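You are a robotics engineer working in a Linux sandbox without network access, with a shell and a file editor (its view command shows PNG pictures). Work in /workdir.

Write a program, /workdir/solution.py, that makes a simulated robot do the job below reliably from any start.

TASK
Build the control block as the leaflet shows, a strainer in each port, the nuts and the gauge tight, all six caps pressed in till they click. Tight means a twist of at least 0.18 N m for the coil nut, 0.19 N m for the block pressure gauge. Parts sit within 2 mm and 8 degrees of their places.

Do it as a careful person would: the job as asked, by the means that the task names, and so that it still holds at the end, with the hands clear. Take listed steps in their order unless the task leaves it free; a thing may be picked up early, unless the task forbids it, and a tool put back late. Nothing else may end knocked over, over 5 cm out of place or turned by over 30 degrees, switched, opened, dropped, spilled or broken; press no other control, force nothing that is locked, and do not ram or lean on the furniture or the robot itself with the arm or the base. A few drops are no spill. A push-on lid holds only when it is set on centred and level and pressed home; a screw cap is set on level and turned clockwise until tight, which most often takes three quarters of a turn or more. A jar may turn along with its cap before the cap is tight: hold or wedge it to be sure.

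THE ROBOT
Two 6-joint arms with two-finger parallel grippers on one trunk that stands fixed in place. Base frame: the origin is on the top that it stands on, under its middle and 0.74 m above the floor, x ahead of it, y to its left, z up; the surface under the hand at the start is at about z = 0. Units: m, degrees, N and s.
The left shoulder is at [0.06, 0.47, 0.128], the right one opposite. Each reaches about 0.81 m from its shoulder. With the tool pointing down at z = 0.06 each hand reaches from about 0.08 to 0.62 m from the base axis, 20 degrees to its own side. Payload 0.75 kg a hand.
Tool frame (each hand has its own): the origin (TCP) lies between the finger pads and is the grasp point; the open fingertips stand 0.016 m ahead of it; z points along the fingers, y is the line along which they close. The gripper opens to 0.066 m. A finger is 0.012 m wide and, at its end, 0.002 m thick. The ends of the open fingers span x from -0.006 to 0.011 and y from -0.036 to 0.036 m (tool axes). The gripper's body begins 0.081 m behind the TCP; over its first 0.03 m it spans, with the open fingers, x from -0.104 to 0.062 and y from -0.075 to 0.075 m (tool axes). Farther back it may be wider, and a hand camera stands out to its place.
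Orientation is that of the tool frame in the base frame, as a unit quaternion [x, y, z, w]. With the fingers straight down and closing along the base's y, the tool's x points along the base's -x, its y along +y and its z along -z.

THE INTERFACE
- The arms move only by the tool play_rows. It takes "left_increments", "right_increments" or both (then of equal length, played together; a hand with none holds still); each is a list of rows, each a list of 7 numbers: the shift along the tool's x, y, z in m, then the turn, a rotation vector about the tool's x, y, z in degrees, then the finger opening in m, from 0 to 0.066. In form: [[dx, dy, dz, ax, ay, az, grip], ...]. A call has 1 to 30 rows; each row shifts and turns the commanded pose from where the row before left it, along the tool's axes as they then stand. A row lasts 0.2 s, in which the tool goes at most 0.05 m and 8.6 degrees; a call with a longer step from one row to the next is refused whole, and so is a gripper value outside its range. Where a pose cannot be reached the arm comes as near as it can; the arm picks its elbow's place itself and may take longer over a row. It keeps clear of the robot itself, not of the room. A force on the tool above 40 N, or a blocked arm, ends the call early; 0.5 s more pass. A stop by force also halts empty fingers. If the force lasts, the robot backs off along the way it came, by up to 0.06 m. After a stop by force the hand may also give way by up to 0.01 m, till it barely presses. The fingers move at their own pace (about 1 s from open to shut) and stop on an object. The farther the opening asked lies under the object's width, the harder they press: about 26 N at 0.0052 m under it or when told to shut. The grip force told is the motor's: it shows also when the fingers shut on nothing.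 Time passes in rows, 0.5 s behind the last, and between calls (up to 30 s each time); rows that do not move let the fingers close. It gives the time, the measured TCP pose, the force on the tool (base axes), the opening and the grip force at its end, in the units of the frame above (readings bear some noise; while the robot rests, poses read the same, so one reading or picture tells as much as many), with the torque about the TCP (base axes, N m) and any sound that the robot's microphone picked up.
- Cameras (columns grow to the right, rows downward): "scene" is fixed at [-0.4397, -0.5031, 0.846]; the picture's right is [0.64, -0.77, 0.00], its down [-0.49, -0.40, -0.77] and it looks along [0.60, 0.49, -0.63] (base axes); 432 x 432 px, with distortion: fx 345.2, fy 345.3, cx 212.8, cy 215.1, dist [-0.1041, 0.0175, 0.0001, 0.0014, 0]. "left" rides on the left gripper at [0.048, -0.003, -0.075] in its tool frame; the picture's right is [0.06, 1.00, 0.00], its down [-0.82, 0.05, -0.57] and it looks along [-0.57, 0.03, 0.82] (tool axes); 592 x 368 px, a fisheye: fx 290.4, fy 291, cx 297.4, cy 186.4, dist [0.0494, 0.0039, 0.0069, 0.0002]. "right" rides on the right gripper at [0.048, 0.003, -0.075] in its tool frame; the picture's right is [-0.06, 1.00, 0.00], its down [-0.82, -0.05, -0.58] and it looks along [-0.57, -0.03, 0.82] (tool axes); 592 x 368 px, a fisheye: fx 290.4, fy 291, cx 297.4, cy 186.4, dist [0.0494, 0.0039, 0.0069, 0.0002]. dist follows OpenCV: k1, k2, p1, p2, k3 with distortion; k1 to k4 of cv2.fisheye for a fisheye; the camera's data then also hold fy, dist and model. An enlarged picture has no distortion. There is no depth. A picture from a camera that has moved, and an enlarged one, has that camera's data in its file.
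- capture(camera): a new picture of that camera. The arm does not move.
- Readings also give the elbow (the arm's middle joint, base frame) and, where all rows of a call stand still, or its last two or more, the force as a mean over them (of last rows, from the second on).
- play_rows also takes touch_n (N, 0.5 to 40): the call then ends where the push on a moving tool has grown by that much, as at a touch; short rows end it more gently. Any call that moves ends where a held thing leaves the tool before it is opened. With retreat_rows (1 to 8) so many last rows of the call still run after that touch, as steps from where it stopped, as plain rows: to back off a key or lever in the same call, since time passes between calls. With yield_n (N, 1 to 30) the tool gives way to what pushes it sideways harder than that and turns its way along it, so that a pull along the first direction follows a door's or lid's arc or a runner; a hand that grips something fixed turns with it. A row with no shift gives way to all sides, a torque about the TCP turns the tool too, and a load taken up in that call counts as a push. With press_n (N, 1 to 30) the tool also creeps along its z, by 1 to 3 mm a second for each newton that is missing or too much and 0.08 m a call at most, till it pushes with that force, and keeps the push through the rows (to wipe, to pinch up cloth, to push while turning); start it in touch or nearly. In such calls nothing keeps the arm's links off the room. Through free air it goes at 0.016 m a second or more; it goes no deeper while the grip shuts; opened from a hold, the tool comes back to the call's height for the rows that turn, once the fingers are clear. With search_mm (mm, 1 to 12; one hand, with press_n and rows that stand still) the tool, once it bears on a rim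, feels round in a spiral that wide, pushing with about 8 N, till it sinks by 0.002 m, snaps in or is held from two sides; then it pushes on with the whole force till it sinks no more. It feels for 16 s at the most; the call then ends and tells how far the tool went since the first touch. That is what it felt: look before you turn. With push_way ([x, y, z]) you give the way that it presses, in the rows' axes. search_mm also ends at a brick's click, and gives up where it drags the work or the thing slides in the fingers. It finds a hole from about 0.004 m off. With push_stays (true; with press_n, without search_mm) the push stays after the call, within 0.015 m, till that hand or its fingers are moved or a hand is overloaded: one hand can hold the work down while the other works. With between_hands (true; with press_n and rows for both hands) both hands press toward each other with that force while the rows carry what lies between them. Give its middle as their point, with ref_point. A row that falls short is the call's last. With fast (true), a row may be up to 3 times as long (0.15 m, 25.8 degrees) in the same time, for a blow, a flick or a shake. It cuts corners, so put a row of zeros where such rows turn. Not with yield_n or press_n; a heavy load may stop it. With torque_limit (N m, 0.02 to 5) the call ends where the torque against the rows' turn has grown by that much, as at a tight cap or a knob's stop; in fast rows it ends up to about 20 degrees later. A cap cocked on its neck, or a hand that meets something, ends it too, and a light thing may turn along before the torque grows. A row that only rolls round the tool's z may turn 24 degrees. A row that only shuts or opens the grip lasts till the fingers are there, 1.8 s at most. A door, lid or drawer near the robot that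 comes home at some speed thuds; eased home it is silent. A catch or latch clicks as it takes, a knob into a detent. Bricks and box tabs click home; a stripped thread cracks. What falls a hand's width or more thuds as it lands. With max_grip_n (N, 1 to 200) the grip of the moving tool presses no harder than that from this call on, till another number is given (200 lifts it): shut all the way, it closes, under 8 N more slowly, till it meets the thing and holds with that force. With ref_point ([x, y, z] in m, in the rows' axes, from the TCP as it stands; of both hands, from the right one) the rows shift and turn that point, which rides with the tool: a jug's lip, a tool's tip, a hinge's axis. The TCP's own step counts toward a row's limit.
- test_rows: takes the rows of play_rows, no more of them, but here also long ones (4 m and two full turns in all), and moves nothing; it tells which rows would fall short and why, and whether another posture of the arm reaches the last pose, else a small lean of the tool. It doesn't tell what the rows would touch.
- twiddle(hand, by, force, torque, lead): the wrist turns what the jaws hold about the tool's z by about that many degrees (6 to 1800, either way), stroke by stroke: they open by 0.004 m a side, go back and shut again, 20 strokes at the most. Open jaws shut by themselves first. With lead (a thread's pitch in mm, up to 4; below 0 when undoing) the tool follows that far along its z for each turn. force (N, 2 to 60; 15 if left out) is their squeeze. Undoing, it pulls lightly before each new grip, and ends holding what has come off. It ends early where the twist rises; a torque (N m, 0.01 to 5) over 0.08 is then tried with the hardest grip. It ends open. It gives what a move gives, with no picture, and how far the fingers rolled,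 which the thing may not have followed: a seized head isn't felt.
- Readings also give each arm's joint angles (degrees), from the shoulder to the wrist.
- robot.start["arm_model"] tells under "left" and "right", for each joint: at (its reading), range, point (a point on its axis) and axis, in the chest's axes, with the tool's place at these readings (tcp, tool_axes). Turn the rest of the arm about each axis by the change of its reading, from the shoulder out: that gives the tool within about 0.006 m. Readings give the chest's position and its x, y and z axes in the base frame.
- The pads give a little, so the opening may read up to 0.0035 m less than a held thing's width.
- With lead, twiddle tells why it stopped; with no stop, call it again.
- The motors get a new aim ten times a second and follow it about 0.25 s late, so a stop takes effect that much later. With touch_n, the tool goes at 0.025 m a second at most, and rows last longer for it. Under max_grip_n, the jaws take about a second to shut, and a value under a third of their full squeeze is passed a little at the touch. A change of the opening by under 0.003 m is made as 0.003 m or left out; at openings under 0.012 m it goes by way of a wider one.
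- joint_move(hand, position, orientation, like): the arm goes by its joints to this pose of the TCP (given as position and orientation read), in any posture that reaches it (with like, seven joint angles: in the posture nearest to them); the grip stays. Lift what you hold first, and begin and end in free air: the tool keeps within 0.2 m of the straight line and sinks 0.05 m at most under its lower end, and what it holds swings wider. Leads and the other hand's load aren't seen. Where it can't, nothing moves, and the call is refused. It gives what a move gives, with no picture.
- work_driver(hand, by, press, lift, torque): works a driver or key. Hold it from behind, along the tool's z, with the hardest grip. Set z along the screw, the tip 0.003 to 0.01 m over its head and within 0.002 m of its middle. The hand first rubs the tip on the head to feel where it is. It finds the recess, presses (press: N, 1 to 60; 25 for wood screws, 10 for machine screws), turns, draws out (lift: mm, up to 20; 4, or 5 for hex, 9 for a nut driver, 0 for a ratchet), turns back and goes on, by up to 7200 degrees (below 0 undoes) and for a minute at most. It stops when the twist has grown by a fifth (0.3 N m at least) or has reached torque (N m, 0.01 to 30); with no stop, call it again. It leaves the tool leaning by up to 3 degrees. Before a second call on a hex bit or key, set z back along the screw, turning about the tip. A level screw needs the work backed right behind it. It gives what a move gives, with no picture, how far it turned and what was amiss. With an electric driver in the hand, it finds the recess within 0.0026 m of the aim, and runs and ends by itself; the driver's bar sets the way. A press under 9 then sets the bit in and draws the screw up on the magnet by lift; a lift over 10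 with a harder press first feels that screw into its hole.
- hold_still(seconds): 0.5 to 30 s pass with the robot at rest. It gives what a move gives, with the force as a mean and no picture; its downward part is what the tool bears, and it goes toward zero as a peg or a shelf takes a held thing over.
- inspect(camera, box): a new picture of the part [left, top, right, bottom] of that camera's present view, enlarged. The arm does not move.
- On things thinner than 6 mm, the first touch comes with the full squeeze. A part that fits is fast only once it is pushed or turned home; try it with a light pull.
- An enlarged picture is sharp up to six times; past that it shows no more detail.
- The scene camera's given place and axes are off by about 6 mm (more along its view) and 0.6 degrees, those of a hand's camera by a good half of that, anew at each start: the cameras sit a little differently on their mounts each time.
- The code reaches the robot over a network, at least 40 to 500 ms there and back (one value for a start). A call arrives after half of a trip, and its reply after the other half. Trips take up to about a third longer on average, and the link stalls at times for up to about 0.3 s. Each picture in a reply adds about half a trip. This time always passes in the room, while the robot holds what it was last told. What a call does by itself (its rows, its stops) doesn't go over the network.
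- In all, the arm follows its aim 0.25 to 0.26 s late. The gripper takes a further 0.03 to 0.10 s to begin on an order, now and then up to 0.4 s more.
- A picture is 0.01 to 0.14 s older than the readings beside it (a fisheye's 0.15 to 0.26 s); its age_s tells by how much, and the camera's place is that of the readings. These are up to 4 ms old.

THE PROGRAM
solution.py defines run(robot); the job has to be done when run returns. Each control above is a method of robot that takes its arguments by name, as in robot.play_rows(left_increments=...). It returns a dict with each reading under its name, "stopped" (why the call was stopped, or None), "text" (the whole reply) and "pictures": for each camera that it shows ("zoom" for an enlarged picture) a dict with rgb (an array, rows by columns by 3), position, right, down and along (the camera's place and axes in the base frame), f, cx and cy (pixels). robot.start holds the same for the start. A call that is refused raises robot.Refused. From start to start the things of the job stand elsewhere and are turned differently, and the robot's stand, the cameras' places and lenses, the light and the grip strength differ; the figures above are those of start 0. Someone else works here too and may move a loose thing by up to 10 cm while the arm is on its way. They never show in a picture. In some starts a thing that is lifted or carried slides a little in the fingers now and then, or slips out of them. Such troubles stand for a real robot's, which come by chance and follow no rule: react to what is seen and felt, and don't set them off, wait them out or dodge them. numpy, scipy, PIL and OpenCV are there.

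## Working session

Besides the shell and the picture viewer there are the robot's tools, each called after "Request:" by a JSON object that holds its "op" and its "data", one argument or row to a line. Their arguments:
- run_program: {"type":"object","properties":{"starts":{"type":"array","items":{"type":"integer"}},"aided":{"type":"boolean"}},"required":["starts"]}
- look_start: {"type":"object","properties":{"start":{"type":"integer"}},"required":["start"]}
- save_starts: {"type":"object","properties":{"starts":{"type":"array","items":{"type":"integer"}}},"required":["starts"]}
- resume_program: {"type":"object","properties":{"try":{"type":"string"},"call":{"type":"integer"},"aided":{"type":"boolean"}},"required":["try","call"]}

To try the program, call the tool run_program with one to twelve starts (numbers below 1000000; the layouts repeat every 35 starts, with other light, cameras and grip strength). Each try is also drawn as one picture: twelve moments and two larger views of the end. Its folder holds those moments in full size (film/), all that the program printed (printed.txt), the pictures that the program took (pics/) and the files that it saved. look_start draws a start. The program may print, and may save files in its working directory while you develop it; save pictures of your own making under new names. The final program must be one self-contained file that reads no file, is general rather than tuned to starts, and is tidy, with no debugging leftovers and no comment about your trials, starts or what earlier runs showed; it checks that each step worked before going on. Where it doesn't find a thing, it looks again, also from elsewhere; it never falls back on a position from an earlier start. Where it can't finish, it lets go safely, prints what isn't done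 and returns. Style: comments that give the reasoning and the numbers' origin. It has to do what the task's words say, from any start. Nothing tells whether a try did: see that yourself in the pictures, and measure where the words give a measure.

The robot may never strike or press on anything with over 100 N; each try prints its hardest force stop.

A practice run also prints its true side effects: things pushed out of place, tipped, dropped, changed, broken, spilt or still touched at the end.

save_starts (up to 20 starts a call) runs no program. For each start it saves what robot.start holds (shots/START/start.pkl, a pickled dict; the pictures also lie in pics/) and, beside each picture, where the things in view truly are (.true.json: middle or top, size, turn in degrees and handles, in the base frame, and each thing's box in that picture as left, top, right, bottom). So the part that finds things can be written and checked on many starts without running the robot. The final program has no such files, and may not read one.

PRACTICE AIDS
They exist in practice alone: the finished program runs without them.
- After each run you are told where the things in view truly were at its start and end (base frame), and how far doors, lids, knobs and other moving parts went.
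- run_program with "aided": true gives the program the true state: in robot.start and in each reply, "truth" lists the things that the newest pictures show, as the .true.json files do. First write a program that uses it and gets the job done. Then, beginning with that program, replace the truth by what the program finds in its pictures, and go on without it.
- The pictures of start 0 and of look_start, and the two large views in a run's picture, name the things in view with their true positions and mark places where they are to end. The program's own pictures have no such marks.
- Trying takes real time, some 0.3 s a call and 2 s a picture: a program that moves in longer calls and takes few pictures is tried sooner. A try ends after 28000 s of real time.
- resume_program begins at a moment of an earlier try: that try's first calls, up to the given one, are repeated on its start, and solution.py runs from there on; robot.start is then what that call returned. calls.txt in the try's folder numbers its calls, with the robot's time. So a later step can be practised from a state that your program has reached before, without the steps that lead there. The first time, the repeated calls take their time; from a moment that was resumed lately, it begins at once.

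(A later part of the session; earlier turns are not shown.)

```bash
cd /workdir; cat dev/src/50_detect.py
```

```text
# ---------------------------------------------------------------- finding things on the table

TABLE_COLOUR = np.array([124, 158, 189])  # the blue mat's usual shade, for pictures that show little of it


def colour_masks(view, hidden):
    """Sorts the pixels by colour relative to the table's, which takes out exposure and colour cast.

    `warm` and `green` are logarithms of colour ratios. Measured in pictures under many lights:
    table 0, 0; grey 0.43, 0; brass 1.2, 0.15; yellow 1.6, 0.5; red 1.5, -0.55; green 0.15, 0.65.
    """
    rgb = view.rgb.astype(np.float32) + 8  # the offset calms the noise in dark pixels
    few = rgb[::4, ::4][hidden[::4, ::4] == 0]
    few = few[(few[:, 2] > 1.2 * few[:, 0]) & (few[:, 2] > few[:, 1]) & (few[:, 1] > 70)]
    r, light, b = np.log(rgb / np.float32(np.median(few, 0) if len(few) > 300 else TABLE_COLOUR)).transpose(2, 0, 1)
    warm, green = r - b, light - (r + b) / 2
    masks = {"green": (green > 0.22) & (warm < 0.6),
             "red": (green < -0.2) & (warm > 0.6),
             "yellow": (warm > 0.6) & (green > np.maximum(0.15, 0.3 * (warm - 0.43))),
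             "black": (warm < 0.7) & (green < 0.22) & ((light < -1.2) | (light < -0.5) & (warm > 0.27))}
    coloured = np.any(list(masks.values()), 0)
    masks["brass"] = (warm > 0.65) & ~coloured
    masks["metal"] = (warm > 0.24) & ~coloured | masks["yellow"]  # overexposed brass looks yellow
    masks["table"] = (np.abs(warm) < 0.2) & (np.abs(green) < 0.1) & (light > -0.9)
    return {name: (mask & (hidden == 0)).astype(np.uint8) for name, mask in masks.items()}


PERCHED = -1  # the rest of a part that lies on something or against it, at any angle


class Part:
    """A loose part at the pose T, lying in its shape's rest number `rest`; `weight` is how well it was seen."""

    def __init__(self, shape, T, rest=0, weight=0.0):
        self.shape, self.T, self.rest, self.weight = shape, T, rest, weight

    @property
    def middle(self):
        return apply(self.T, self.shape.middle)

    def lumps(self):
        return [apply(self.T, lump) for lump in self.shape.lumps]

    def solids(self):
        return [Solid(self.T, lump.min(0), lump.max(0), self.shape.round) for lump in self.shape.lumps]

    def refit(self, view, sideways, upward, angle, reaches):
        """Fits the part's pose to the picture, with these doubts; only a perched part may tilt."""
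        seen_from, T, middle = inv(view.camera), self.T, self.middle
        tilt = angle if self.rest == PERCHED else 1e-4
        fit = self.shape.fit(view, lambda x: seen_from @ pivoted(middle, nudge(x)) @ T,
                             (sideways, sideways, upward, tilt, tilt, angle), reaches)
        self.T = view.camera @ fit.T
        return fit

    def showing(self, view, hidden):
        """The pixels of the part's silhouette that are not hidden, and their share of the whole."""
        silhouette = view.cover(self.lumps(), view.camera) > 0
        Y = apply(inv(view.camera) @ self.T, self.shape.corners)
        if Y[:, 2].min() < 0.01 or not silhouette.any():
            return silhouette, 0.0
        uv = np.float32(view.pixels(Y))
        framed, whole = (cv2.contourArea(cv2.convexHull(corners)) for corners in (uv.clip(0, view.size - 1), uv))
        pixels = silhouette & (hidden == 0)
        return pixels, framed / whole * pixels.sum() / silhouette.sum()


class Blob:
    """A patch of one colour in a picture, which may go on behind the pixels `hidden`."""

    def __init__(self, view, contour, hidden):
        self.view, self.hidden = view, hidden
        self.pixels = cv2.drawContours(np.zeros_like(hidden), [contour], 0, 1, -1) > hidden
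        self.centre = np.array(cv2.minEnclosingCircle(contour)[0])

    def slide(self, parts):
        """Moves each part on its own level to where its silhouette covers the blob best; returns the overlaps."""
        view, shape, seen_from, overlaps = self.view, parts[0].shape, inv(self.view.camera), []
        zoom = 16 * view.on_level(self.centre, parts[0].middle[2])[1] / (shape.span * view.f)
        window = np.c_[np.eye(2) * zoom, 40 - zoom * self.centre]  # the part fills about 32 px of 80
        inside, unknown = (cv2.warpAffine(np.float32(mask), window, (80, 80), borderValue=border)
                           for mask, border in ((self.pixels, 0), (self.hidden, 1)))
        outside = np.maximum(1 - inside - unknown, 0)
        for part in parts:
            middle, stamp = part.middle, np.zeros((56, 56), np.uint8)
            T = seen_from @ moved(part.T, view.on_level(self.centre, middle[2])[0] - middle)
            for lump in shape.lumps:
                uv = (view.pixels(apply(T, lump)) - self.centre) * zoom + 28
                cv2.fillConvexPoly(stamp, cv2.convexHull(np.round(uv * 8).astype(np.int32)), 255, cv2.LINE_8, 3)
            stamp = cv2.blur(stamp, (3, 3)).astype(np.float32) ** 2 / 255 ** 2  # takes off the drawn border
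            hit, miss = (cv2.matchTemplate(mask, stamp, cv2.TM_CCORR) for mask in (inside, outside))
            _, best, _, at = cv2.minMaxLoc(hit / (inside.sum() + miss + 1e-6))
            part.T = moved(part.T, view.on_level(self.centre + (np.array(at) - 12) / zoom, middle[2])[0] - middle)
            overlaps.append(best)
        return np.array(overlaps)

    def refit(self, part, upward):
        """Fits the part to the edges; returns that fit, a score of edges and overlap, and how much shows."""
        reach = max(4, 0.16 * part.shape.span * self.view.f / norm(part.middle - self.view.camera[:3, 3]))
        fit = part.refit(self.view, 4 * MM, upward, 0.2, np.geomspace(reach, 3, 4))
        pixels, showing = part.showing(self.view, self.hidden)
        return fit, (pixels & self.pixels).sum() / ((pixels | self.pixels).sum() + 1) * (0.5 + 0.5 * fit.score), showing


def promising(parts, overlaps, most):
    """The numbers of the guesses that overlap best, without those that lie much as a better one does."""
    chosen = []
    for n in np.argsort(-overlaps):
        if overlaps[n] < max(0.55, overlaps.max() - 0.1) or len(chosen) == most:
            break
        if all(norm(rotvec(inv(parts[k].T) @ parts[n].T)) > 45 * DEG for k in chosen):
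            chosen.append(n)
    return chosen


def explain_blob(blob, shapes):
    """The part at rest on the table that explains the blob best by silhouette and edges, or None."""
    best, best_score = None, 0.5
    for shape in shapes:
        parts = [Part(shape, pose(R=rz(yaw)) @ lying, rest) for rest, lying in enumerate(shape.rests)
                 for yaw in np.arange(1 if shape.spins(rest) else 18) * 20 * DEG]
        for n in promising(parts, blob.slide(parts), 5):
            fit, score, showing = blob.refit(parts[n], 0.01 * MM)
            score += 0.03 * (parts[n].rest == 0)
            if score > best_score and fit.share > 0.45:
                # A half-hidden part is easily taken for another one, or for lying another way.
                parts[n].weight = (score * showing) ** 3 / norm(parts[n].middle - blob.view.camera[:3, 3])
                best, best_score = parts[n] if showing > 0.6 else None, score
    return best


def crossing(eyes, points):
    """The point nearest to the lines from each eye through its point."""
    across = [np.eye(3) - np.outer(ray, ray) for ray in unit(np.subtract(points, eyes))]
    return np.linalg.solve(sum(across) + 0.01 * np.eye(3),
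                           sum(A @ eye for A, eye in zip(across, eyes)) + 0.01 * np.mean(points, 0))


def explain_perched(blobs, shape, level):
    """The part, at any angle and near the given level, that explains its blobs in several pictures; or None."""
    eyes = [blob.view.camera[:3, 3] for blob in blobs]
    middle = crossing(eyes, [blob.view.on_level(blob.centre, level)[0] for blob in blobs])
    turns = [rz(yaw) @ ry(tilt) @ rz(spin) for tilt in np.arange(13) * 15 * DEG
             for yaw in np.linspace(0, 2 * np.pi, 1 + int(20 * np.sin(tilt)), endpoint=False)
             for spin in np.arange(1 if shape.round else 16) * 22.5 * DEG]
    guesses = [[Part(shape, pose(middle - R @ shape.middle, R), PERCHED) for R in turns] for _ in blobs]
    overlaps = np.mean([blob.slide(parts) for blob, parts in zip(blobs, guesses)], 0)
    best = None
    for n in promising(guesses[0], overlaps, 8):
        part = guesses[0][n]
        part.T = moved(part.T, crossing(eyes, [parts[n].middle for parts in guesses]) - part.middle)
        scores = [blob.refit(part, 2 * MM)[1] for blob in blobs * 2]
        part.weight = np.mean(scores[len(blobs):])
        if part.weight > (best.weight if best else 0.45):
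            best = part
    note('perched', middle, '%.2f' % overlaps.max(), best and best.middle, best and '%.2f' % best.weight)  #D
    return best


def contours_of(mask, gaps=3, specks=3):
    """The outlines of a mask's patches, once gaps and specks of these sizes (px) are gone."""
    for operation, size in ((cv2.MORPH_OPEN, 1 + (specks > 2) * 2), (cv2.MORPH_CLOSE, gaps), (cv2.MORPH_OPEN, specks)):
        mask = cv2.morphologyEx(mask, operation, np.ones((int(size) | 1,) * 2, np.uint8))
    return cv2.findContours(mask, cv2.RETR_EXTERNAL, cv2.CHAIN_APPROX_SIMPLE)[0]


def find_parts(view, masks, hidden):
    """All parts that rest on the table in the picture."""
    found = []
    for colour in ("red", "yellow", "green", "black", "metal"):
        for contour in contours_of(masks[colour]):
            centre, radius = cv2.minEnclosingCircle(contour)
            place, depth = view.on_level(centre, 0.01)
            ray = view.camera[:3, 3] - place
            area, radius = cv2.contourArea(contour) * (depth / view.f) ** 2, radius * depth / view.f
            if area < 80 * MM ** 2 or norm(ray) > 0.6 or ray[2] < 0.55 * norm(ray):
                continue
            blob = Blob(view, contour, hidden)
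            brass = masks["brass"][blob.pixels].sum() / (blob.pixels.sum() + 1)
            shapes = [shape for shape in SHAPES if shape.colour == colour and area > 0.4 * shape.span ** 2
                      and radius < 1.6 * shape.span and {NUT: brass > 0.25, STRAINER: 0.05 < brass < 0.75}.get(shape, True)]
            part = explain_blob(blob, shapes)
            if part:
                found.append(part)
    return found


def stray_blobs(view, shape, hidden, distance):
    """Patches of the shape's own colour, even against the grey block, that are large enough at this distance."""
    mask = colour_masks(view, hidden)["brass" if shape in (NUT, STRAINER) else shape.colour]
    span = shape.span * view.f / distance
    if shape is STRAINER:  # only its two rims are brass
        contours = [cv2.convexHull(contour) for contour in contours_of(mask, 1.5 * span, 1)]
    else:
        contours = contours_of(mask, 0.2 * span, 0.25 * span)
    return [Blob(view, contour, hidden) for contour in contours
            if cv2.contourArea(contour) > 0.25 * span ** 2 and cv2.minEnclosingCircle(contour)[1] < 1.6 * span]


def find_footprint(sights, frame, size, level):
    """The pose of a pale rectangle of known size with bare table round it, or None.

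    `sights` are views with their colour masks. They vote on a map round `frame`, near and steep
    views the most; a vote for the table counts double, as a pale pixel may only hide it.
    """
    step, count, band = 0.0025, 440, 6
    grid = (np.dstack(np.meshgrid(np.arange(count), np.arange(count), [0], indexing="ij"))
            - (count / 2, count / 2, 0)) * step
    votes = np.zeros((2, count, count))
    for view, masks in sights:
        Y = apply(inv(view.camera) @ frame, grid + EZ * level)
        weight = (view.camera[2, 3] / norm(Y, axis=2) ** 2) ** 3 * (Y[..., 2] > 0.02)
        at = view.pixels(np.maximum(Y, (-9, -9, 0.02))).astype(np.float32)
        votes += [share * weight * cv2.remap(masks[name], at, None, cv2.INTER_NEAREST)
                  for name, share in (("metal", 1), ("table", 2))]
    evidence = np.float32((votes[0] - votes[1]) / (votes.sum(0) + 1))
    half, best = np.array(size) / 2 / step, (0.3, None)
    reach = np.arange(-int(norm(half)) - band, int(norm(half)) + band + 1)
    offsets = np.dstack(np.meshgrid(reach, reach, indexing="ij"))
    for yaw in np.arange(-20, 21) * DEG:
        beyond = (np.abs(offsets @ rz(yaw)[:2, :2]) - half).max(2)
        stamp = np.float32(np.clip(-beyond, -1, 1) * (np.abs(beyond) < band))
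        score = cv2.filter2D(evidence, -1, stamp / np.abs(stamp).sum(), borderType=cv2.BORDER_CONSTANT)
        if score.max() > best[0]:
            best = score.max(), frame @ pose(grid[np.unravel_index(score.argmax(), score.shape)], rz(yaw))
    return best[1]
```

```bash
cd /workdir; cat dev/src/60_bench.py
```

```text
# ---------------------------------------------------------------- the bench: what is where, and getting about

def looking_at(point, yaw, lean, distance):
    """The tool pose that has `point` in the camera's free field, 18 degrees off the fingers' way."""
    R = downward(yaw, lean)
    return pose(point - R @ (0.048 - distance * np.sin(18 * DEG), 0, distance * np.cos(18 * DEG) - 0.075), R)


def stock(shape):
    """How many of these the leaflet calls for."""
    return 1 if shape is GAUGE else 3


class Bench:
    """The two arms and all that is known about the things on the table."""

    # Looks at the block for the left arm (mirrored for the right): y on the block, yaw, lean, distance.
    # They turn each wrist joint through most of its range, which tells the joints' offsets apart.
    CALIBRATION_LOOKS = ((0.03, -60, 0, 0.27), (0.05, 0, 0, 0.22), (0.06, 80, 0, 0.22), (0.07, 30, 25, 0.22),
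                         (0.08, -60, -25, 0.22), (0, -60, 25, 0.25), (0.06, -150, 20, 0.23),
                         (0.06, -200, 0, 0.21), (0.04, -90, 0, 0.19), (0.10, -60, -10, 0.36))

    def __init__(self, robot):
        self.arms = [Arm(robot, hand) for hand in SIDE]
        self.calibration = Calibration(self.arms)
        self.fixtures, self.leaflet, self.loose, self.fitted = robot_solids(), [], [], []
        self.unexplored = [level_slab(0.13)]  # until it has been looked at, all that is low may be taken
        self.out, self.wide, self.tried = set(self.arms), {}, set()

    @property
    def block(self):
        return self.calibration.block

    def solids(self, but=None):
        return self.fixtures + self.unexplored + [
            solid for part in self.loose + self.fitted if part is not but for solid in part.solids()]

    def go(self, arm, T, grip=None):
        """Takes an arm to the pose T, once the other one is out of the way."""
        for other in self.out - {arm}:
            self.park(other)
        self.out.add(arm)
        self.travel(arm, T, arm.grip if grip is None else grip)

    def park(self, arm):
        self.travel(arm, pose((0.3, -0.47 * SIDE[arm.hand], 0.3), downward(0)), arm.grip)
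        self.out.discard(arm)

    def travel(self, arm, T, grip):
        balls = np.r_[finger_balls(max(grip, arm.width)), BODY_BALLS]
        if arm.load:
            box = list(itertools.product(*np.linspace(arm.load.shape.low, arm.load.shape.high, 3).T))
            balls = np.r_[balls, np.c_[apply(arm.load.T, box), np.zeros(len(box))]]
        # With the margin, the slab keeps the hand over any part that someone may have moved meanwhile.
        route = plan_route(arm, T, self.solids() + [level_slab(0.04)], balls)
        arm.grip = grip
        arm.follow(route)

    # ---- learning the arms' errors and the place of the block

    def calibrate(self):
        """Finds the block and views it from many sides with each hand; returns the views."""
        for arm in self.arms:
            arm.sync()
        self.find_block()
        # The leaflet's stand has not been seen yet; it would be beyond the block.
        self.unexplored = [Solid(self.block, (0.16, -0.3, 0), (0.4, 0.3, 0.3))]
        views = []
        for arm in self.arms:
            k, good = -SIDE[arm.hand], 0
            for n, (y, yaw, lean, distance) in enumerate(self.CALIBRATION_LOOKS * 2):
                again = n >= len(self.CALIBRATION_LOOKS)
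                if again and good >= 7:
                    break
                self.fixtures = robot_solids() + block_solids(self.block)
                T = looking_at(apply(self.block, (0, y * k, BLOCK_TOP)), (yaw - 20 * again) * DEG * k,
                               lean * DEG, distance + 0.03 * again)
                try:
                    self.go(arm, within_reach(arm, T))
                except Setback:
                    continue
                view = self.wide[arm] = arm.look()
                fit = search_block(view) or fit_block(view, inv(view.camera) @ self.block, 0.005, 0.02, (14, 10, 6, 3, 2))
                if fit.share > 0.6 and fit.count > 80:
                    self.calibration.add(view, fit)
                    good += 1
                views.append(view)
            if good < 5:
                raise Setback(f"the {arm.hand} hand does not see the block well enough")
            arm.mount_doubt = 1.5 * MM
        self.fixtures = robot_solids() + block_solids(self.block)
        return views

    def find_block(self):
        """Looks over the ground that both arms reach, then farther afield."""
        for (x, y), arm in itertools.product(((0.32, 0.05), (0.25, 0), (0.32, 0.2), (0.2, 0.2), (0.4, 0.1)), self.arms):
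            k = -SIDE[arm.hand]
            try:
                self.go(arm, within_reach(arm, looking_at(np.array([x, y * k, BLOCK_TOP]), -60 * DEG * k, 0, 0.28)))
            except Setback:
                continue
            view = arm.look()
            fit = search_block(view)
            if fit:
                self.calibration.add(view, fit)
                return
        raise Setback("the block is nowhere to be seen")

    # ---- looking over the table

    def hidden(self, view, camera=None, fixtures=None):
        """The pixels in which the fingers or known things stand, with a border for what is not exact."""
        lumps = [solid.corners for solid in self.fixtures] if fixtures is None else fixtures
        lumps += [lump for part in self.fitted for lump in part.lumps()]
        if view.arm.load:
            lumps += [apply(view.arm.tool, lump) for lump in view.arm.load.lumps()]
        mask = view.fingers | view.cover(lumps, view.camera if camera is None else camera)
        return cv2.dilate(mask, np.ones((5, 5), np.uint8))

    def hiding(self, view, shape, point, but=None):
        """The pixels in which something may hide a part at `point`, or be taken for it."""
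        if shape is GAUGE:  # it is as pale as the block
            return self.hidden(view)
        lumps = [np.maximum(solid.corners, (-9, -9, point[2])) for solid in block_solids(self.block) + robot_solids()
                 if solid.high[2] > point[2]]
        return self.hidden(view, None, lumps + [lump for part in self.loose if part is not but for lump in part.lumps()])

    def cells(self, step):
        """Places on the table that an arm can get at."""
        X = np.array([(x, y, 0) for x in np.arange(-0.03, 0.63, step) for y in np.arange(-0.6, 0.61, step)])
        X = X[np.min([norm(X - shoulder(hand), axis=1) for hand in SIDE], 0) < 0.68]
        return X[np.min([solid.distance(X) for solid in self.fixtures], 0) > 0.008]

    def in_sight(self, view, camera, cells):
        """On which cells a part would be seen whole, and not too much aslant."""
        hidden = np.pad(self.hidden(view, camera)[::4, ::4], 1, constant_values=1)
        hidden = cv2.dilate(hidden, np.ones((7, 7), np.uint8))
        seen = unit(camera[:3, 3] - cells)[:, 2] > np.cos(42 * DEG)
        for z in (0, 0.03):
            Y = np.maximum(apply(inv(camera), cells + EZ * z), (-9, -9, MM))
            at = np.clip(view.pixels(Y) / 4 + 1, 0, len(hidden) - 1).astype(int)
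            seen &= hidden[at[:, 1], at[:, 0]] == 0
        return seen

    def scan(self, cells, interest, distance=0.32):
        """Yields wide views, each time the one that shows the most unseen interest for the least travel."""
        options, solids = [], self.solids()
        twist = np.random.default_rng(len(self.tried)).uniform(0, 45) * DEG  # a new search looks from new sides
        for arm, x, y in itertools.product(self.arms, (0.05, 0.18, 0.31, 0.44, 0.55), (0, 0.12, 0.25, 0.38, 0.5)):
            for yaw in np.arange(8) * 45 * DEG + twist:
                T = within_reach(arm, looking_at(np.array([x, -y * SIDE[arm.hand], 0]), yaw, -10 * DEG, distance))
                q, view = arm.joints_for(T), self.wide[arm]
                if arm.allows(q) and clearance(arm, q[None], WIDE_HAND, solids) > 0.025:
                    options.append((arm, T, q, self.in_sight(view, T @ view.in_tool, cells)))
        while options:
            gains = [interest[seen].sum() / (1 + 2 * (arm not in self.out) + np.abs(q - arm.q).max() / 2)
                     for arm, _, q, seen in options]
            arm, T, q, seen = options.pop(int(np.argmax(gains)))
            if interest[seen].sum() < 2:
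                return
            self.tried.add(q.tobytes())
            try:
                self.go(arm, T, OPEN)
            except Setback:
                continue
            view = arm.look()
            interest = interest * ~self.in_sight(view, view.camera, cells)
            yield view

    def survey(self, views):
        """Completes the calibration's views to a map of the leaflet, the rack and the parts."""
        cells = self.cells(0.025)
        unseen = ~np.any([self.in_sight(view, view.camera, cells) for view in views], 0)
        views = views + list(itertools.islice(self.scan(cells, unseen * 1.0), 16))
        for size, level, solids in ((LEAFLET_FOOT, 0, leaflet_solids), (RACK_SIZE, 0.01, rack_solids)):
            T = find_footprint(((view, colour_masks(view, self.hidden(view))) for view in views), self.block, size, level)
            if T is not None:
                self.fixtures += solids(T)
                if size == LEAFLET_FOOT:
                    self.leaflet, self.unexplored = solids(T), []
        for view in views:
            self.update(view)

    def missing(self, shape):
        known = self.loose + self.fitted + [arm.load for arm in self.arms if arm.load]
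        return stock(shape) - sum(part.shape is shape for part in known)

    def orbit(self, point, distance):
        """Yields views of a point from sides that differ, with a clear line of sight and little travel."""
        options, solids, rays = [], self.solids(), []
        for arm, yaw, lean in itertools.product(self.arms, np.arange(12) * 30 * DEG, (10 * DEG, -10 * DEG)):
            T = within_reach(arm, looking_at(point, yaw + len(self.tried), lean, distance))
            q, ray = arm.joints_for(T), unit(apply(T, arm.lens[:3, 3]) - point)
            if arm.allows(q) and clearance(arm, q[None], WIDE_HAND, solids) > 0.02 and apply(inv(T), point)[0] < 0.03:
                line = point + np.linspace(0.025, 0.15, 12)[:, None] * ray
                options.append((arm, T, q, ray, min(0.02, *(solid.distance(line).min() for solid in solids))))
        while options:
            gains = [min([0.7] + [angle_between(ray, other) for other in rays]) + 30 * gap
                     - 0.25 * (arm not in self.out) - 0.03 * np.abs(q - arm.q).max() for arm, _, q, ray, gap in options]
            arm, T, q, ray, _ = options.pop(int(np.argmax(gains)))
            self.tried.add(q.tobytes())
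            try:
                self.go(arm, T, OPEN)
            except Setback:
                continue
            rays.append(ray)
            yield arm.look(point, distance / 2.5)

    def search(self, shape, near=None):
        """Looks for missing parts of a shape: round the point `near`, on the block, then all over the table."""
        cells = self.cells(0.02)
        interest = np.ones(len(cells))
        if near is not None:
            interest += 200 * np.exp(-norm((cells - near)[:, :2], axis=1) / 0.05)
        table, studied = self.scan(cells, interest, 0.28), []
        block = (view for y in (0.085, -0.085, 0)
                 for view in itertools.islice(self.orbit(apply(self.block, (0, y, BLOCK_TOP)), 0.24), 2))
        for view in itertools.chain(itertools.islice(table, 3), block, table):
            self.update(view)
            for point in self.strays(view, shape, cells):
                if self.missing(shape) > 0 and all(norm(point - other) > 0.025 for other in studied):
                    studied.append(point)
                    self.study(shape, point)
            if self.missing(shape) <= 0:
                return

    def strays(self, view, shape, cells):
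        """Places within reach where the picture shows the shape's colour and no known thing explains it."""
        hidden = self.hiding(view, shape, EZ) | view.cover([solid.corners for solid in self.leaflet + robot_solids()], view.camera)
        eye, points = view.camera[:3, 3], []
        for blob in stray_blobs(view, shape, hidden, eye[2]):
            line = np.linspace(eye, view.on_level(blob.centre, 0)[0], 100)
            gaps = np.min([solid.distance(line) for solid in self.fixtures + [level_slab(0)]], 0)
            point = line[np.argmax(gaps < 0.4 * shape.span)]
            if norm((cells - point)[:, :2], axis=1).min() < 0.08 and unit(eye - point)[2] > 0.6:
                points.append(point)
        return points

    def study(self, shape, point):
        """Looks at a place from three sides, and takes what lies there into the map if it has that shape."""
        note('study', shape.name, point)  #D
        blobs = []
        for view in itertools.islice(self.orbit(point, 0.19), 4):
            self.update(view)
            if self.missing(shape) <= 0:
                return
            view.hidden, seen = self.hiding(view, shape, point), apply(inv(view.camera), point)
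            off = {blob: norm(blob.centre - view.pixels(seen)) * seen[2] / view.f
                   for blob in stray_blobs(view, shape, view.hidden, seen[2])}
            blobs += sorted((blob for blob in off if off[blob] < shape.span + 0.015), key=off.get)[:1]
            if len(blobs) == 3:
                break
        part = len(blobs) > 1 and explain_perched(blobs, shape, point[2])
        if part:
            self.loose.append(part)

    def update(self, view):
        """Takes a view into the map of loose parts."""
        hidden = self.hidden(view)
        masks = colour_masks(view, hidden)
        found = [part for part in find_parts(view, masks, hidden) if part.weight > 0.3]
        for part in self.loose[:]:
            pixels, showing = part.showing(view, hidden)
            # From afar, the arm's remaining error may shift a small part's picture by half its size.
            if showing > 0.5 and unit(view.camera[:3, 3] - part.middle)[2] > 0.7:
                if masks["table"][cv2.dilate(np.uint8(pixels), np.ones((7, 7), np.uint8)) > hidden].mean() > 0.9:
                    self.loose.remove(part)
        for part in sorted(found, key=lambda part: part.weight):
            rivals = [other for other in self.loose
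                      if norm((other.middle - part.middle)[:2]) < 0.55 * (other.shape.span + part.shape.span)]
            if all(other.weight * 0.8 < part.weight for other in rivals):
                self.loose = [other for other in self.loose if other not in rivals] + [part]
        for shape in SHAPES:  # there are no spare parts, so the least well seen of too many is stale or false
            for _ in range(-self.missing(shape)):
                self.loose.remove(min((part for part in self.loose if part.shape is shape),
                                      key=lambda part: (part in found, part.weight)))

    def confirm(self, view, planned):
        """The part that a close view shows where `planned` was expected, measured finely."""
        planned.weight, shape = 0, planned.shape
        if planned.rest != PERCHED:
            self.update(view)
        for part in self.loose:
            if part.shape is shape and part.rest == planned.rest and norm(part.middle - planned.middle) < 0.015:
                if shape.round:
                    part.T = pose(part.T[:3, 3], swing(planned.T[:3, 2], part.T[:3, 2]) @ planned.T[:3, :3])
                if norm(rotvec(inv(planned.T) @ part.T)) > 15 * DEG:
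                    break
                view.hidden = self.hiding(view, shape, part.middle, part)
                before = part.T  #D
                fit = part.refit(view, 3 * MM, 2 * MM, 0.1, (24, 14, 8, 4, 3))
                note('confirm', fit, offset(pose(part.middle), part.T @ inv(before if part is planned else planned.T) @ pose(part.middle)), 'new' * (part is not planned), view=view, fit=(shape, fit.T))  #D
                if fit.share > 0.5:
                    return part
                self.loose.remove(part)
                break
        raise Setback(f"the {shape.name} is not as it was seen before")
```

```bash
cd /workdir; cat dev/src/70_plan.py; cat dev/src/90_run.py
```

```text
# ---------------------------------------------------------------- choosing arm, grip and way

HOVER = 0.045  # the hand stops this far over a part to look at it
ROOMS = (0.012, 0.009, 0.006)  # the fingers open this much wider than the part, as space allows
RELAY = 5.0  # setting a part down and taking it anew, in the units of effort()


class Seat:
    """Where a part belongs. `home` is its pose there; its foot meets the hole or the stem `mouth`
    higher up, and the fingers can take it down to `handed` over home."""

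    def __init__(self, shape, home, mouth, handed):
        self.shape, self.home, self.mouth, self.handed = shape, home, mouth, handed
        self.on_stem, self.snaps = shape in (SPACER, COIL, NUT), shape in (PORT_CAP, TERMINAL_CAP)
        self.twist = {NUT: 0.18, GAUGE: 0.19}.get(shape)  # N m that the task calls tight
        self.part, self.clicked, self.pushes, self.done = None, False, 0, False


@functools.cache
def grips_of(shape):
    """Tool poses in the part's frame, from all round each closing axis, and the widths they hold."""
    grips, widths = [], []
    for axis, width, point, limit in shape.holds:
        sides = (1,) if shape.round and axis is EY else (1, -1)  # a round part's spin gives the other side
        for angle, side in itertools.product((*range(-170, 181, 10), -135, -45, 45, 135), sides):
            if abs(angle) <= limit:
                R = swing(EY, axis) @ ry(angle * DEG) @ np.diag([-side, side, -1.0])
                grips.append(pose(point - R @ PAD, R))
                widths.append(width)
    return np.array(grips), np.array(widths)


def underside(shape, T):
    """The level on which a part at the pose T rests: the table's or the block's top, if it is near one."""
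    low = apply(T, shape.corners)[:, 2].min()
    return max([low] + [level for level in (0, BLOCK_TOP + Calibration.FOOT) if abs(low - level) < 3 * MM])


def headroom(tools, width, level):
    """How far the tool poses must be raised to keep the open fingers' ends 1.5 mm over the level."""
    x, y, z = np.moveaxis(np.abs(tools[..., 2, :3]), -1, 0)
    return np.maximum(level + 1.5 * MM + 0.0058 * x + (width / 2 + 0.008) * y + 0.016 * z - tools[..., 2, 3], 0)


def opening_for(arm, tool, width, solids):
    """The opening that leaves the fingers about as much room outside as inside."""
    q = arm.joints_for(moved(tool, EZ * np.array([[0], [0.008], [0.02]])))
    return width + max(ROOMS, key=lambda room: min(room / 2, 1.5 * clearance(arm, q, finger_balls(width + room), solids).min()))


def effort(arm, tools, width, solids, heights):
    """How awkward the tool poses are, when raised by each of `heights`; infinite if they cannot be taken.

    One unit is a lean of 30 degrees, an elbow 15 degrees into its weak stretch, a hand 6 mm into
    the berth that the robot keeps from itself (as if its fingers were wide open), or a gap of 7 mm.
    """
    q = arm.joints_for(moved(tools, EZ * np.array(heights)[:, None, None]))
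    spare = np.array([4, 4, 0, 4, 3, 4]) * DEG  # for the corrections on the spot
    cost = np.where((arm.allows(q - spare) & arm.allows(q + spare)).all(0), 0.0, np.inf)
    cost += (np.arccos(np.clip(-tools[:, 2, 2], -1, 1)) / (30 * DEG)) ** 2
    cost += (np.maximum(45 * DEG - q[..., 2].min(0), 0) / (15 * DEG)) ** 2
    hand = forward(arm.hand, q[0])[:, :3] @ np.c_[WIDE_HAND[:, :3], np.ones(len(WIDE_HAND))].T
    foot = norm(hand - np.c_[[*shoulder(arm.hand)[:2], 0.06]], axis=1) - WIDE_HAND[:, 3]
    cost += (np.maximum(arm.berth - foot.min(1), 0) / (6 * MM)) ** 2
    gap, balls = np.full(len(tools), 0.014), np.r_[finger_balls(width + min(ROOMS)), BODY_BALLS]
    for raised in q:
        alive = np.isfinite(cost) & (gap > MM)
        if alive.any():
            gap[alive] = np.minimum.reduce([gap[alive], clearance(arm, raised[alive], balls, solids),
                                            clearance(arm, raised[alive], BODY_BALLS, [level_slab(0)])])
    return np.where(gap > MM, cost + 0.014 / np.maximum(gap, MM) - 1, np.inf)


class Planner:
    """Finds the least effort by which parts of one shape get to their seats.

    A part may have to be set down on the way: to pass it to the other arm, to stand it up or to
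    take it at another angle. `whim` adds chance to the efforts, so that a retry goes another way.
    """

    def __init__(self, bench, shape, whim=0.0):
        self.bench, self.shape, self.whim = bench, shape, whim
        self.grips, self.widths = grips_of(shape)
        self.spins = pose(R=rz(np.arange(36 if shape.round else 1) * 10 * DEG))
        self.random = np.random.default_rng(round(whim * 1000))

    def reckon(self, places, grips, widths, solids, heights, lean):
        """For each place, arm and grip: the least effort, and the part's pose spun about its axis to suit."""
        spun = np.array(places)[:, None] @ self.spins
        tools = spun[:, :, None] @ grips
        lift = headroom(tools, widths, np.array([underside(self.shape, T) for T in places])[:, None, None])
        askew = np.abs(tools[..., 2, 1])  # one finger over the other
        usable = (-tools[..., 2, 2] > np.cos(lean)) & (askew < np.sin(22 * DEG)) & (lift < 3 * MM)
        cost = np.full((len(self.bench.arms), *usable.shape), np.inf)
        for (k, arm), width in itertools.product(enumerate(self.bench.arms), set(widths)):
            these = usable & (widths == width)
            if these.any():
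                cost[k][these] = effort(arm, moved(tools[these], EZ * lift[these, None]), width, solids, heights)
        cost = (cost + 6 * askew + self.whim * self.random.random(cost.shape)).swapaxes(0, 1)
        return cost.min(2), spun[np.arange(len(spun))[:, None, None], cost.argmin(2)]

    def on_table(self, places, grips, widths, but=None):
        return self.reckon(places, grips, widths, self.bench.solids(but), (0, 0.015, HOVER), 51 * DEG)

    def at_seat(self, seat, grips, widths):
        """A straight push is best made with straight fingers, so a lean is limited to 30 degrees here."""
        low = seat.handed + 5 * MM * (seat.shape is STRAINER)  # the fingers' ends stop on the block there
        heights = np.linspace(0, seat.mouth + 0.008 - low, 3)
        cost, places = self.reckon([moved(seat.home, EZ * low)], grips, widths, self.bench.solids(), heights, 33 * DEG)
        return cost[0], moved(places[0], -EZ * low)

    def relays(self, lying):
        """Open places on the table in front of the block, as (pose, rest); on the side too, if `lying`."""
        cells, spots = self.bench.cells(0.02), []
        room = np.min([solid.distance(cells + EZ * 0.01) for solid in self.bench.solids()], 0) - self.shape.span
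        appeal = np.minimum(room, 0.04) - 0.12 * norm((cells - (0.19, 0, 0)) * (2, 1, 0), axis=1)
        appeal[room < 0.01] = -np.inf
        while len(spots) < 7 and np.isfinite(appeal.max()):
            spots.append(cells[appeal.argmax()])
            appeal[norm(cells - spots[-1], axis=1) < 0.07] = -np.inf
        return [(pose(spot, rz(yaw)) @ resting, rest) for rest, resting in enumerate(self.shape.rests)
                if rest == 0 or lying and abs(resting[2, 2]) < 0.9 for spot in spots[:4 if rest else None]
                for yaw in np.arange(1 if self.shape.spins(rest) else 8) * 45 * DEG]

    def onward(self, seat, table):
        """The effort left once an arm has a grip, and once the part rests at each relay of `table`."""
        left = self.at_seat(seat, self.grips, self.widths)[0]
        for _ in range(3):
            resting = RELAY + (table + left).min((1, 2))
            left = np.minimum(left, (table + resting[:, None, None]).min(0))
        return left, resting

    def choose_pick(self, parts, seats):
        """The easiest job out of the best sharing of the parts among the seats: seat, arm, part, grip, width."""
        relays = self.relays(any(part.rest for part in parts))
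        table = self.on_table([T for T, _ in relays], self.grips, self.widths)[0]
        picks = [self.on_table([part.T], self.grips, self.widths, part) for part in parts]
        onward = [self.onward(seat, table)[0] for seat in seats]
        total = np.array([[cost[0] + left for left in onward] for cost, _ in picks])
        least = np.minimum(total.min((2, 3)), 1000)
        pairs = zip(*linear_sum_assignment(least))
        p, s = min(pairs, key=least.__getitem__)
        if least[p, s] == 1000:
            raise Setback(f"no grip gets a {self.shape.name} to its place")
        k, g = np.unravel_index(total[p, s].argmin(), total[p, s].shape)
        parts[p].T = picks[p][1][0, k, g]
        return seats[s], self.bench.arms[k], parts[p], self.grips[g], self.widths[g]

    def choose_release(self, arm, seat):
        """Where the part goes as it truly lies in the hand: its pose, and its rest if that is not the seat."""
        k, grip, width = self.bench.arms.index(arm), inv(arm.load.T), np.array([arm.width + 1.4 * MM])
        direct, place = self.at_seat(seat, grip[None], width)
        if direct[k, 0] > RELAY:
            relays = self.relays(arm.load.rest or self.whim)
            places = [T for T, _ in relays]
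            cost, spun = self.on_table(places, grip[None], width)
            cost = cost[:, k, 0] + self.onward(seat, self.on_table(places, self.grips, self.widths)[0])[1]
            if cost.min() < direct[k, 0]:
                return spun[cost.argmin(), k, 0], relays[cost.argmin()][1]
        if np.isinf(direct[k, 0]):
            raise Setback(f"no place for the {self.shape.name} as it lies in the hand")
        return place[k, 0], None
# ---------------------------------------------------------------- the job

class Job:
    """Works through the leaflet's steps: strainers, port caps, gauge, spacers, coils, nuts, terminal caps."""
    PATIENCE = 10  # setbacks in a row after which a step is given up

    def __init__(self, robot):
        self.bench, self.seats, self.seat, self.lost_at = Bench(robot), {}, None, None

    def lay_out(self):
        """The seats' heights (mm over the table) were found by letting each part down onto the block."""
        for shape, places, home, mouth, handed in (
                (STRAINER, PORTS, 25, 56, 43), (PORT_CAP, PORTS, 48, 56, 48), (GAUGE, [GAUGE_HOLE], 44, 56, 52),
                (SPACER, STEMS, 65, 127, 65), (COIL, STEMS, 74, 127, 74), (NUT, STEMS, 118, 127, 123),
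                (TERMINAL_CAP, STEMS + COIL.SOCKET, 94, 102, 94)):
            self.seats[shape] = [Seat(shape, self.bench.block @ pose((*place[:2], home * MM)),
                                      (mouth - home) * MM, (handed - home) * MM) for place in places]

    def work(self):
        if not self.seats:
            self.bench.survey(self.bench.calibrate())
            self.lay_out()
        for shape, seats in self.seats.items():
            setbacks = 0
            while not all(seat.done for seat in seats):
                left = sum(not seat.done for seat in seats)
                checkpoint(self)  #D
                try:
                    self.advance(seats, Planner(self.bench, shape, whim=0.7 * setbacks))
                except Setback as setback:
                    print(f"{shape.name}: {setback}")
                    setbacks += 1
                    self.recover()
                    if setbacks > self.PATIENCE:
                        raise
                if sum(not seat.done for seat in seats) < left:
                    setbacks = 0

    def advance(self, seats, planner):
        """Takes the next step towards filling these seats."""
        bench, shape = self.bench, planner.shape
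        for seat in seats:
            if seat.part and not seat.done:
                return self.finish(seat)
        arm = next((arm for arm in bench.arms if arm.load), None)
        if arm is None:
            if bench.missing(shape) > 0 and self.find(seats):
                return
            parts = [part for part in bench.loose if part.shape is shape]
            if not parts:
                raise Setback("none is to be seen")
            parts = [part for part in parts if part.rest == PERCHED] or parts  # it may lie in the others' way
            self.seat, arm, *grasp = planner.choose_pick(parts, [seat for seat in seats if not seat.part])
            note('\nPICK', shape.name, seats.index(self.seat), arm.hand, grasp[0].middle[:2], 'rest%d lean%.0f' % (grasp[0].rest, angle_between((grasp[0].T @ grasp[1])[:3, 2], -EZ) / DEG))  #D
            pick(bench, arm, *grasp)
        place, rest = planner.choose_release(arm, self.seat)
        note('\nTO', 'seat' if rest is None else 'rest%d' % rest, place[:2, 3], 'lean%.0f' % (angle_between((place @ inv(arm.load.T))[:3, 2], -EZ) / DEG))  #D
        if rest is not None:
            return set_down(bench, arm, place, rest)
        self.lost_at = self.seat.home[:3, 3]
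        if not self.occupied(self.seat, insert(bench, arm, self.seat, place)):
            raise Setback("it is not seen in its place")

    def view_of(self, seat):
        """A picture of the seat from close by, taken from the robot's side."""
        bench, point = self.bench, seat.home[:3, 3] + EZ * min(seat.shape.high[2], 0.03)
        arm = min(bench.arms, key=lambda arm: norm(point - shoulder(arm.hand)) - 0.08 * (arm in bench.out))
        bench.go(arm, within_reach(arm, looking_at(point, SIDE[arm.hand] * 35 * DEG, 0, 0.17)), 0.05)
        return arm.look(point, seat.shape.span + 0.02)

    def occupied(self, seat, view):
        """Whether the picture shows a part in the seat; the map follows what it shows."""
        T = height_in_seat(self.bench, view, seat, sorted({0, seat.handed, min(seat.mouth, seat.handed + 5 * MM)}))
        if seat.part:
            self.bench.fitted.remove(seat.part)
        seat.part = None if T is None else Part(seat.shape, T)
        if seat.part:
            self.bench.fitted.append(seat.part)
        return T is not None

    def finish(self, seat):
        """Tightens or presses what needs it, and counts the seat as done if the part is seen at home."""
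        note('\nFINISH', seat.shape.name)  #D
        if seat.twist:
            tighten(self.bench, seat)
        elif seat.snaps and not seat.clicked:
            push_home(self.bench, seat)
        elif (seat.part.T - seat.home)[2, 3] < 2 * MM:
            seat.done = True
            return
        if not self.occupied(seat, self.view_of(seat)) or (seat.part.T - seat.home)[2, 3] > 2 * MM:
            raise Setback("it is not seen at home")
        if seat.snaps and not seat.clicked:
            if seat.pushes < 3:
                raise Setback("no click was heard")
            print(f"{seat.shape.name}: no click was heard, but it sits at home and gives no further")
        if seat.shape is NUT:
            self.aim_at_socket(self.seats[NUT].index(seat))
        seat.done = True

    def aim_at_socket(self, n):
        """The nut may have taken its coil along as far as the rail allows, and the socket with it."""
        coil, cap = self.seats[COIL][n], self.seats[TERMINAL_CAP][n]
        T = height_in_seat(self.bench, self.view_of(coil), coil, [0])
        if T is None:
            raise Setback("the coil under the nut cannot be made out")
        coil.part.T = T
        cap.home[:2, 3] = apply(T, COIL.SOCKET)[:2]

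    def find(self, seats):
        """Looks for a part that is unaccounted for; returns whether it turned out to be in a seat."""
        for seat in seats:
            if not seat.part and self.lost_at is not None and norm((seat.home[:3, 3] - self.lost_at)[:2]) < 0.03:
                if self.occupied(seat, self.view_of(seat)):
                    return True
        self.bench.search(seats[0].shape, self.lost_at)
        return False

    def recover(self):
        """After a setback: notes a lost load, frees the fingers and draws the hand straight up."""
        for arm in self.bench.out:
            try:
                if arm.load and not arm.holding():
                    self.lost_at, arm.load = arm.tool[:3, 3], None
                if not arm.load and arm.grip == 0:
                    arm.set_grip(arm.width + 0.008)
                tips = apply(arm.tool @ arm.load.T, arm.load.shape.corners) if arm.load else apply(arm.tool, [PAD])
                over_block = (np.abs(apply(inv(self.bench.block), arm.tool[:3, 3]))[:2] < (0.09, 0.17)).all()
                rise = (STEM_TOP + 0.015 if over_block else 0.05) - tips[:, 2].min()
                if rise > 0:
                    arm.rise(rise)
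            except Setback as setback:
                print(f"while backing off: {setback}")

    def leave(self):
        for arm in list(self.bench.out):
            self.bench.park(arm)


def run(robot):
    job = Job(robot)
    try:
        job.work()
    except Setback as setback:
        print(f"giving up: {setback}")
    job.leave()
```

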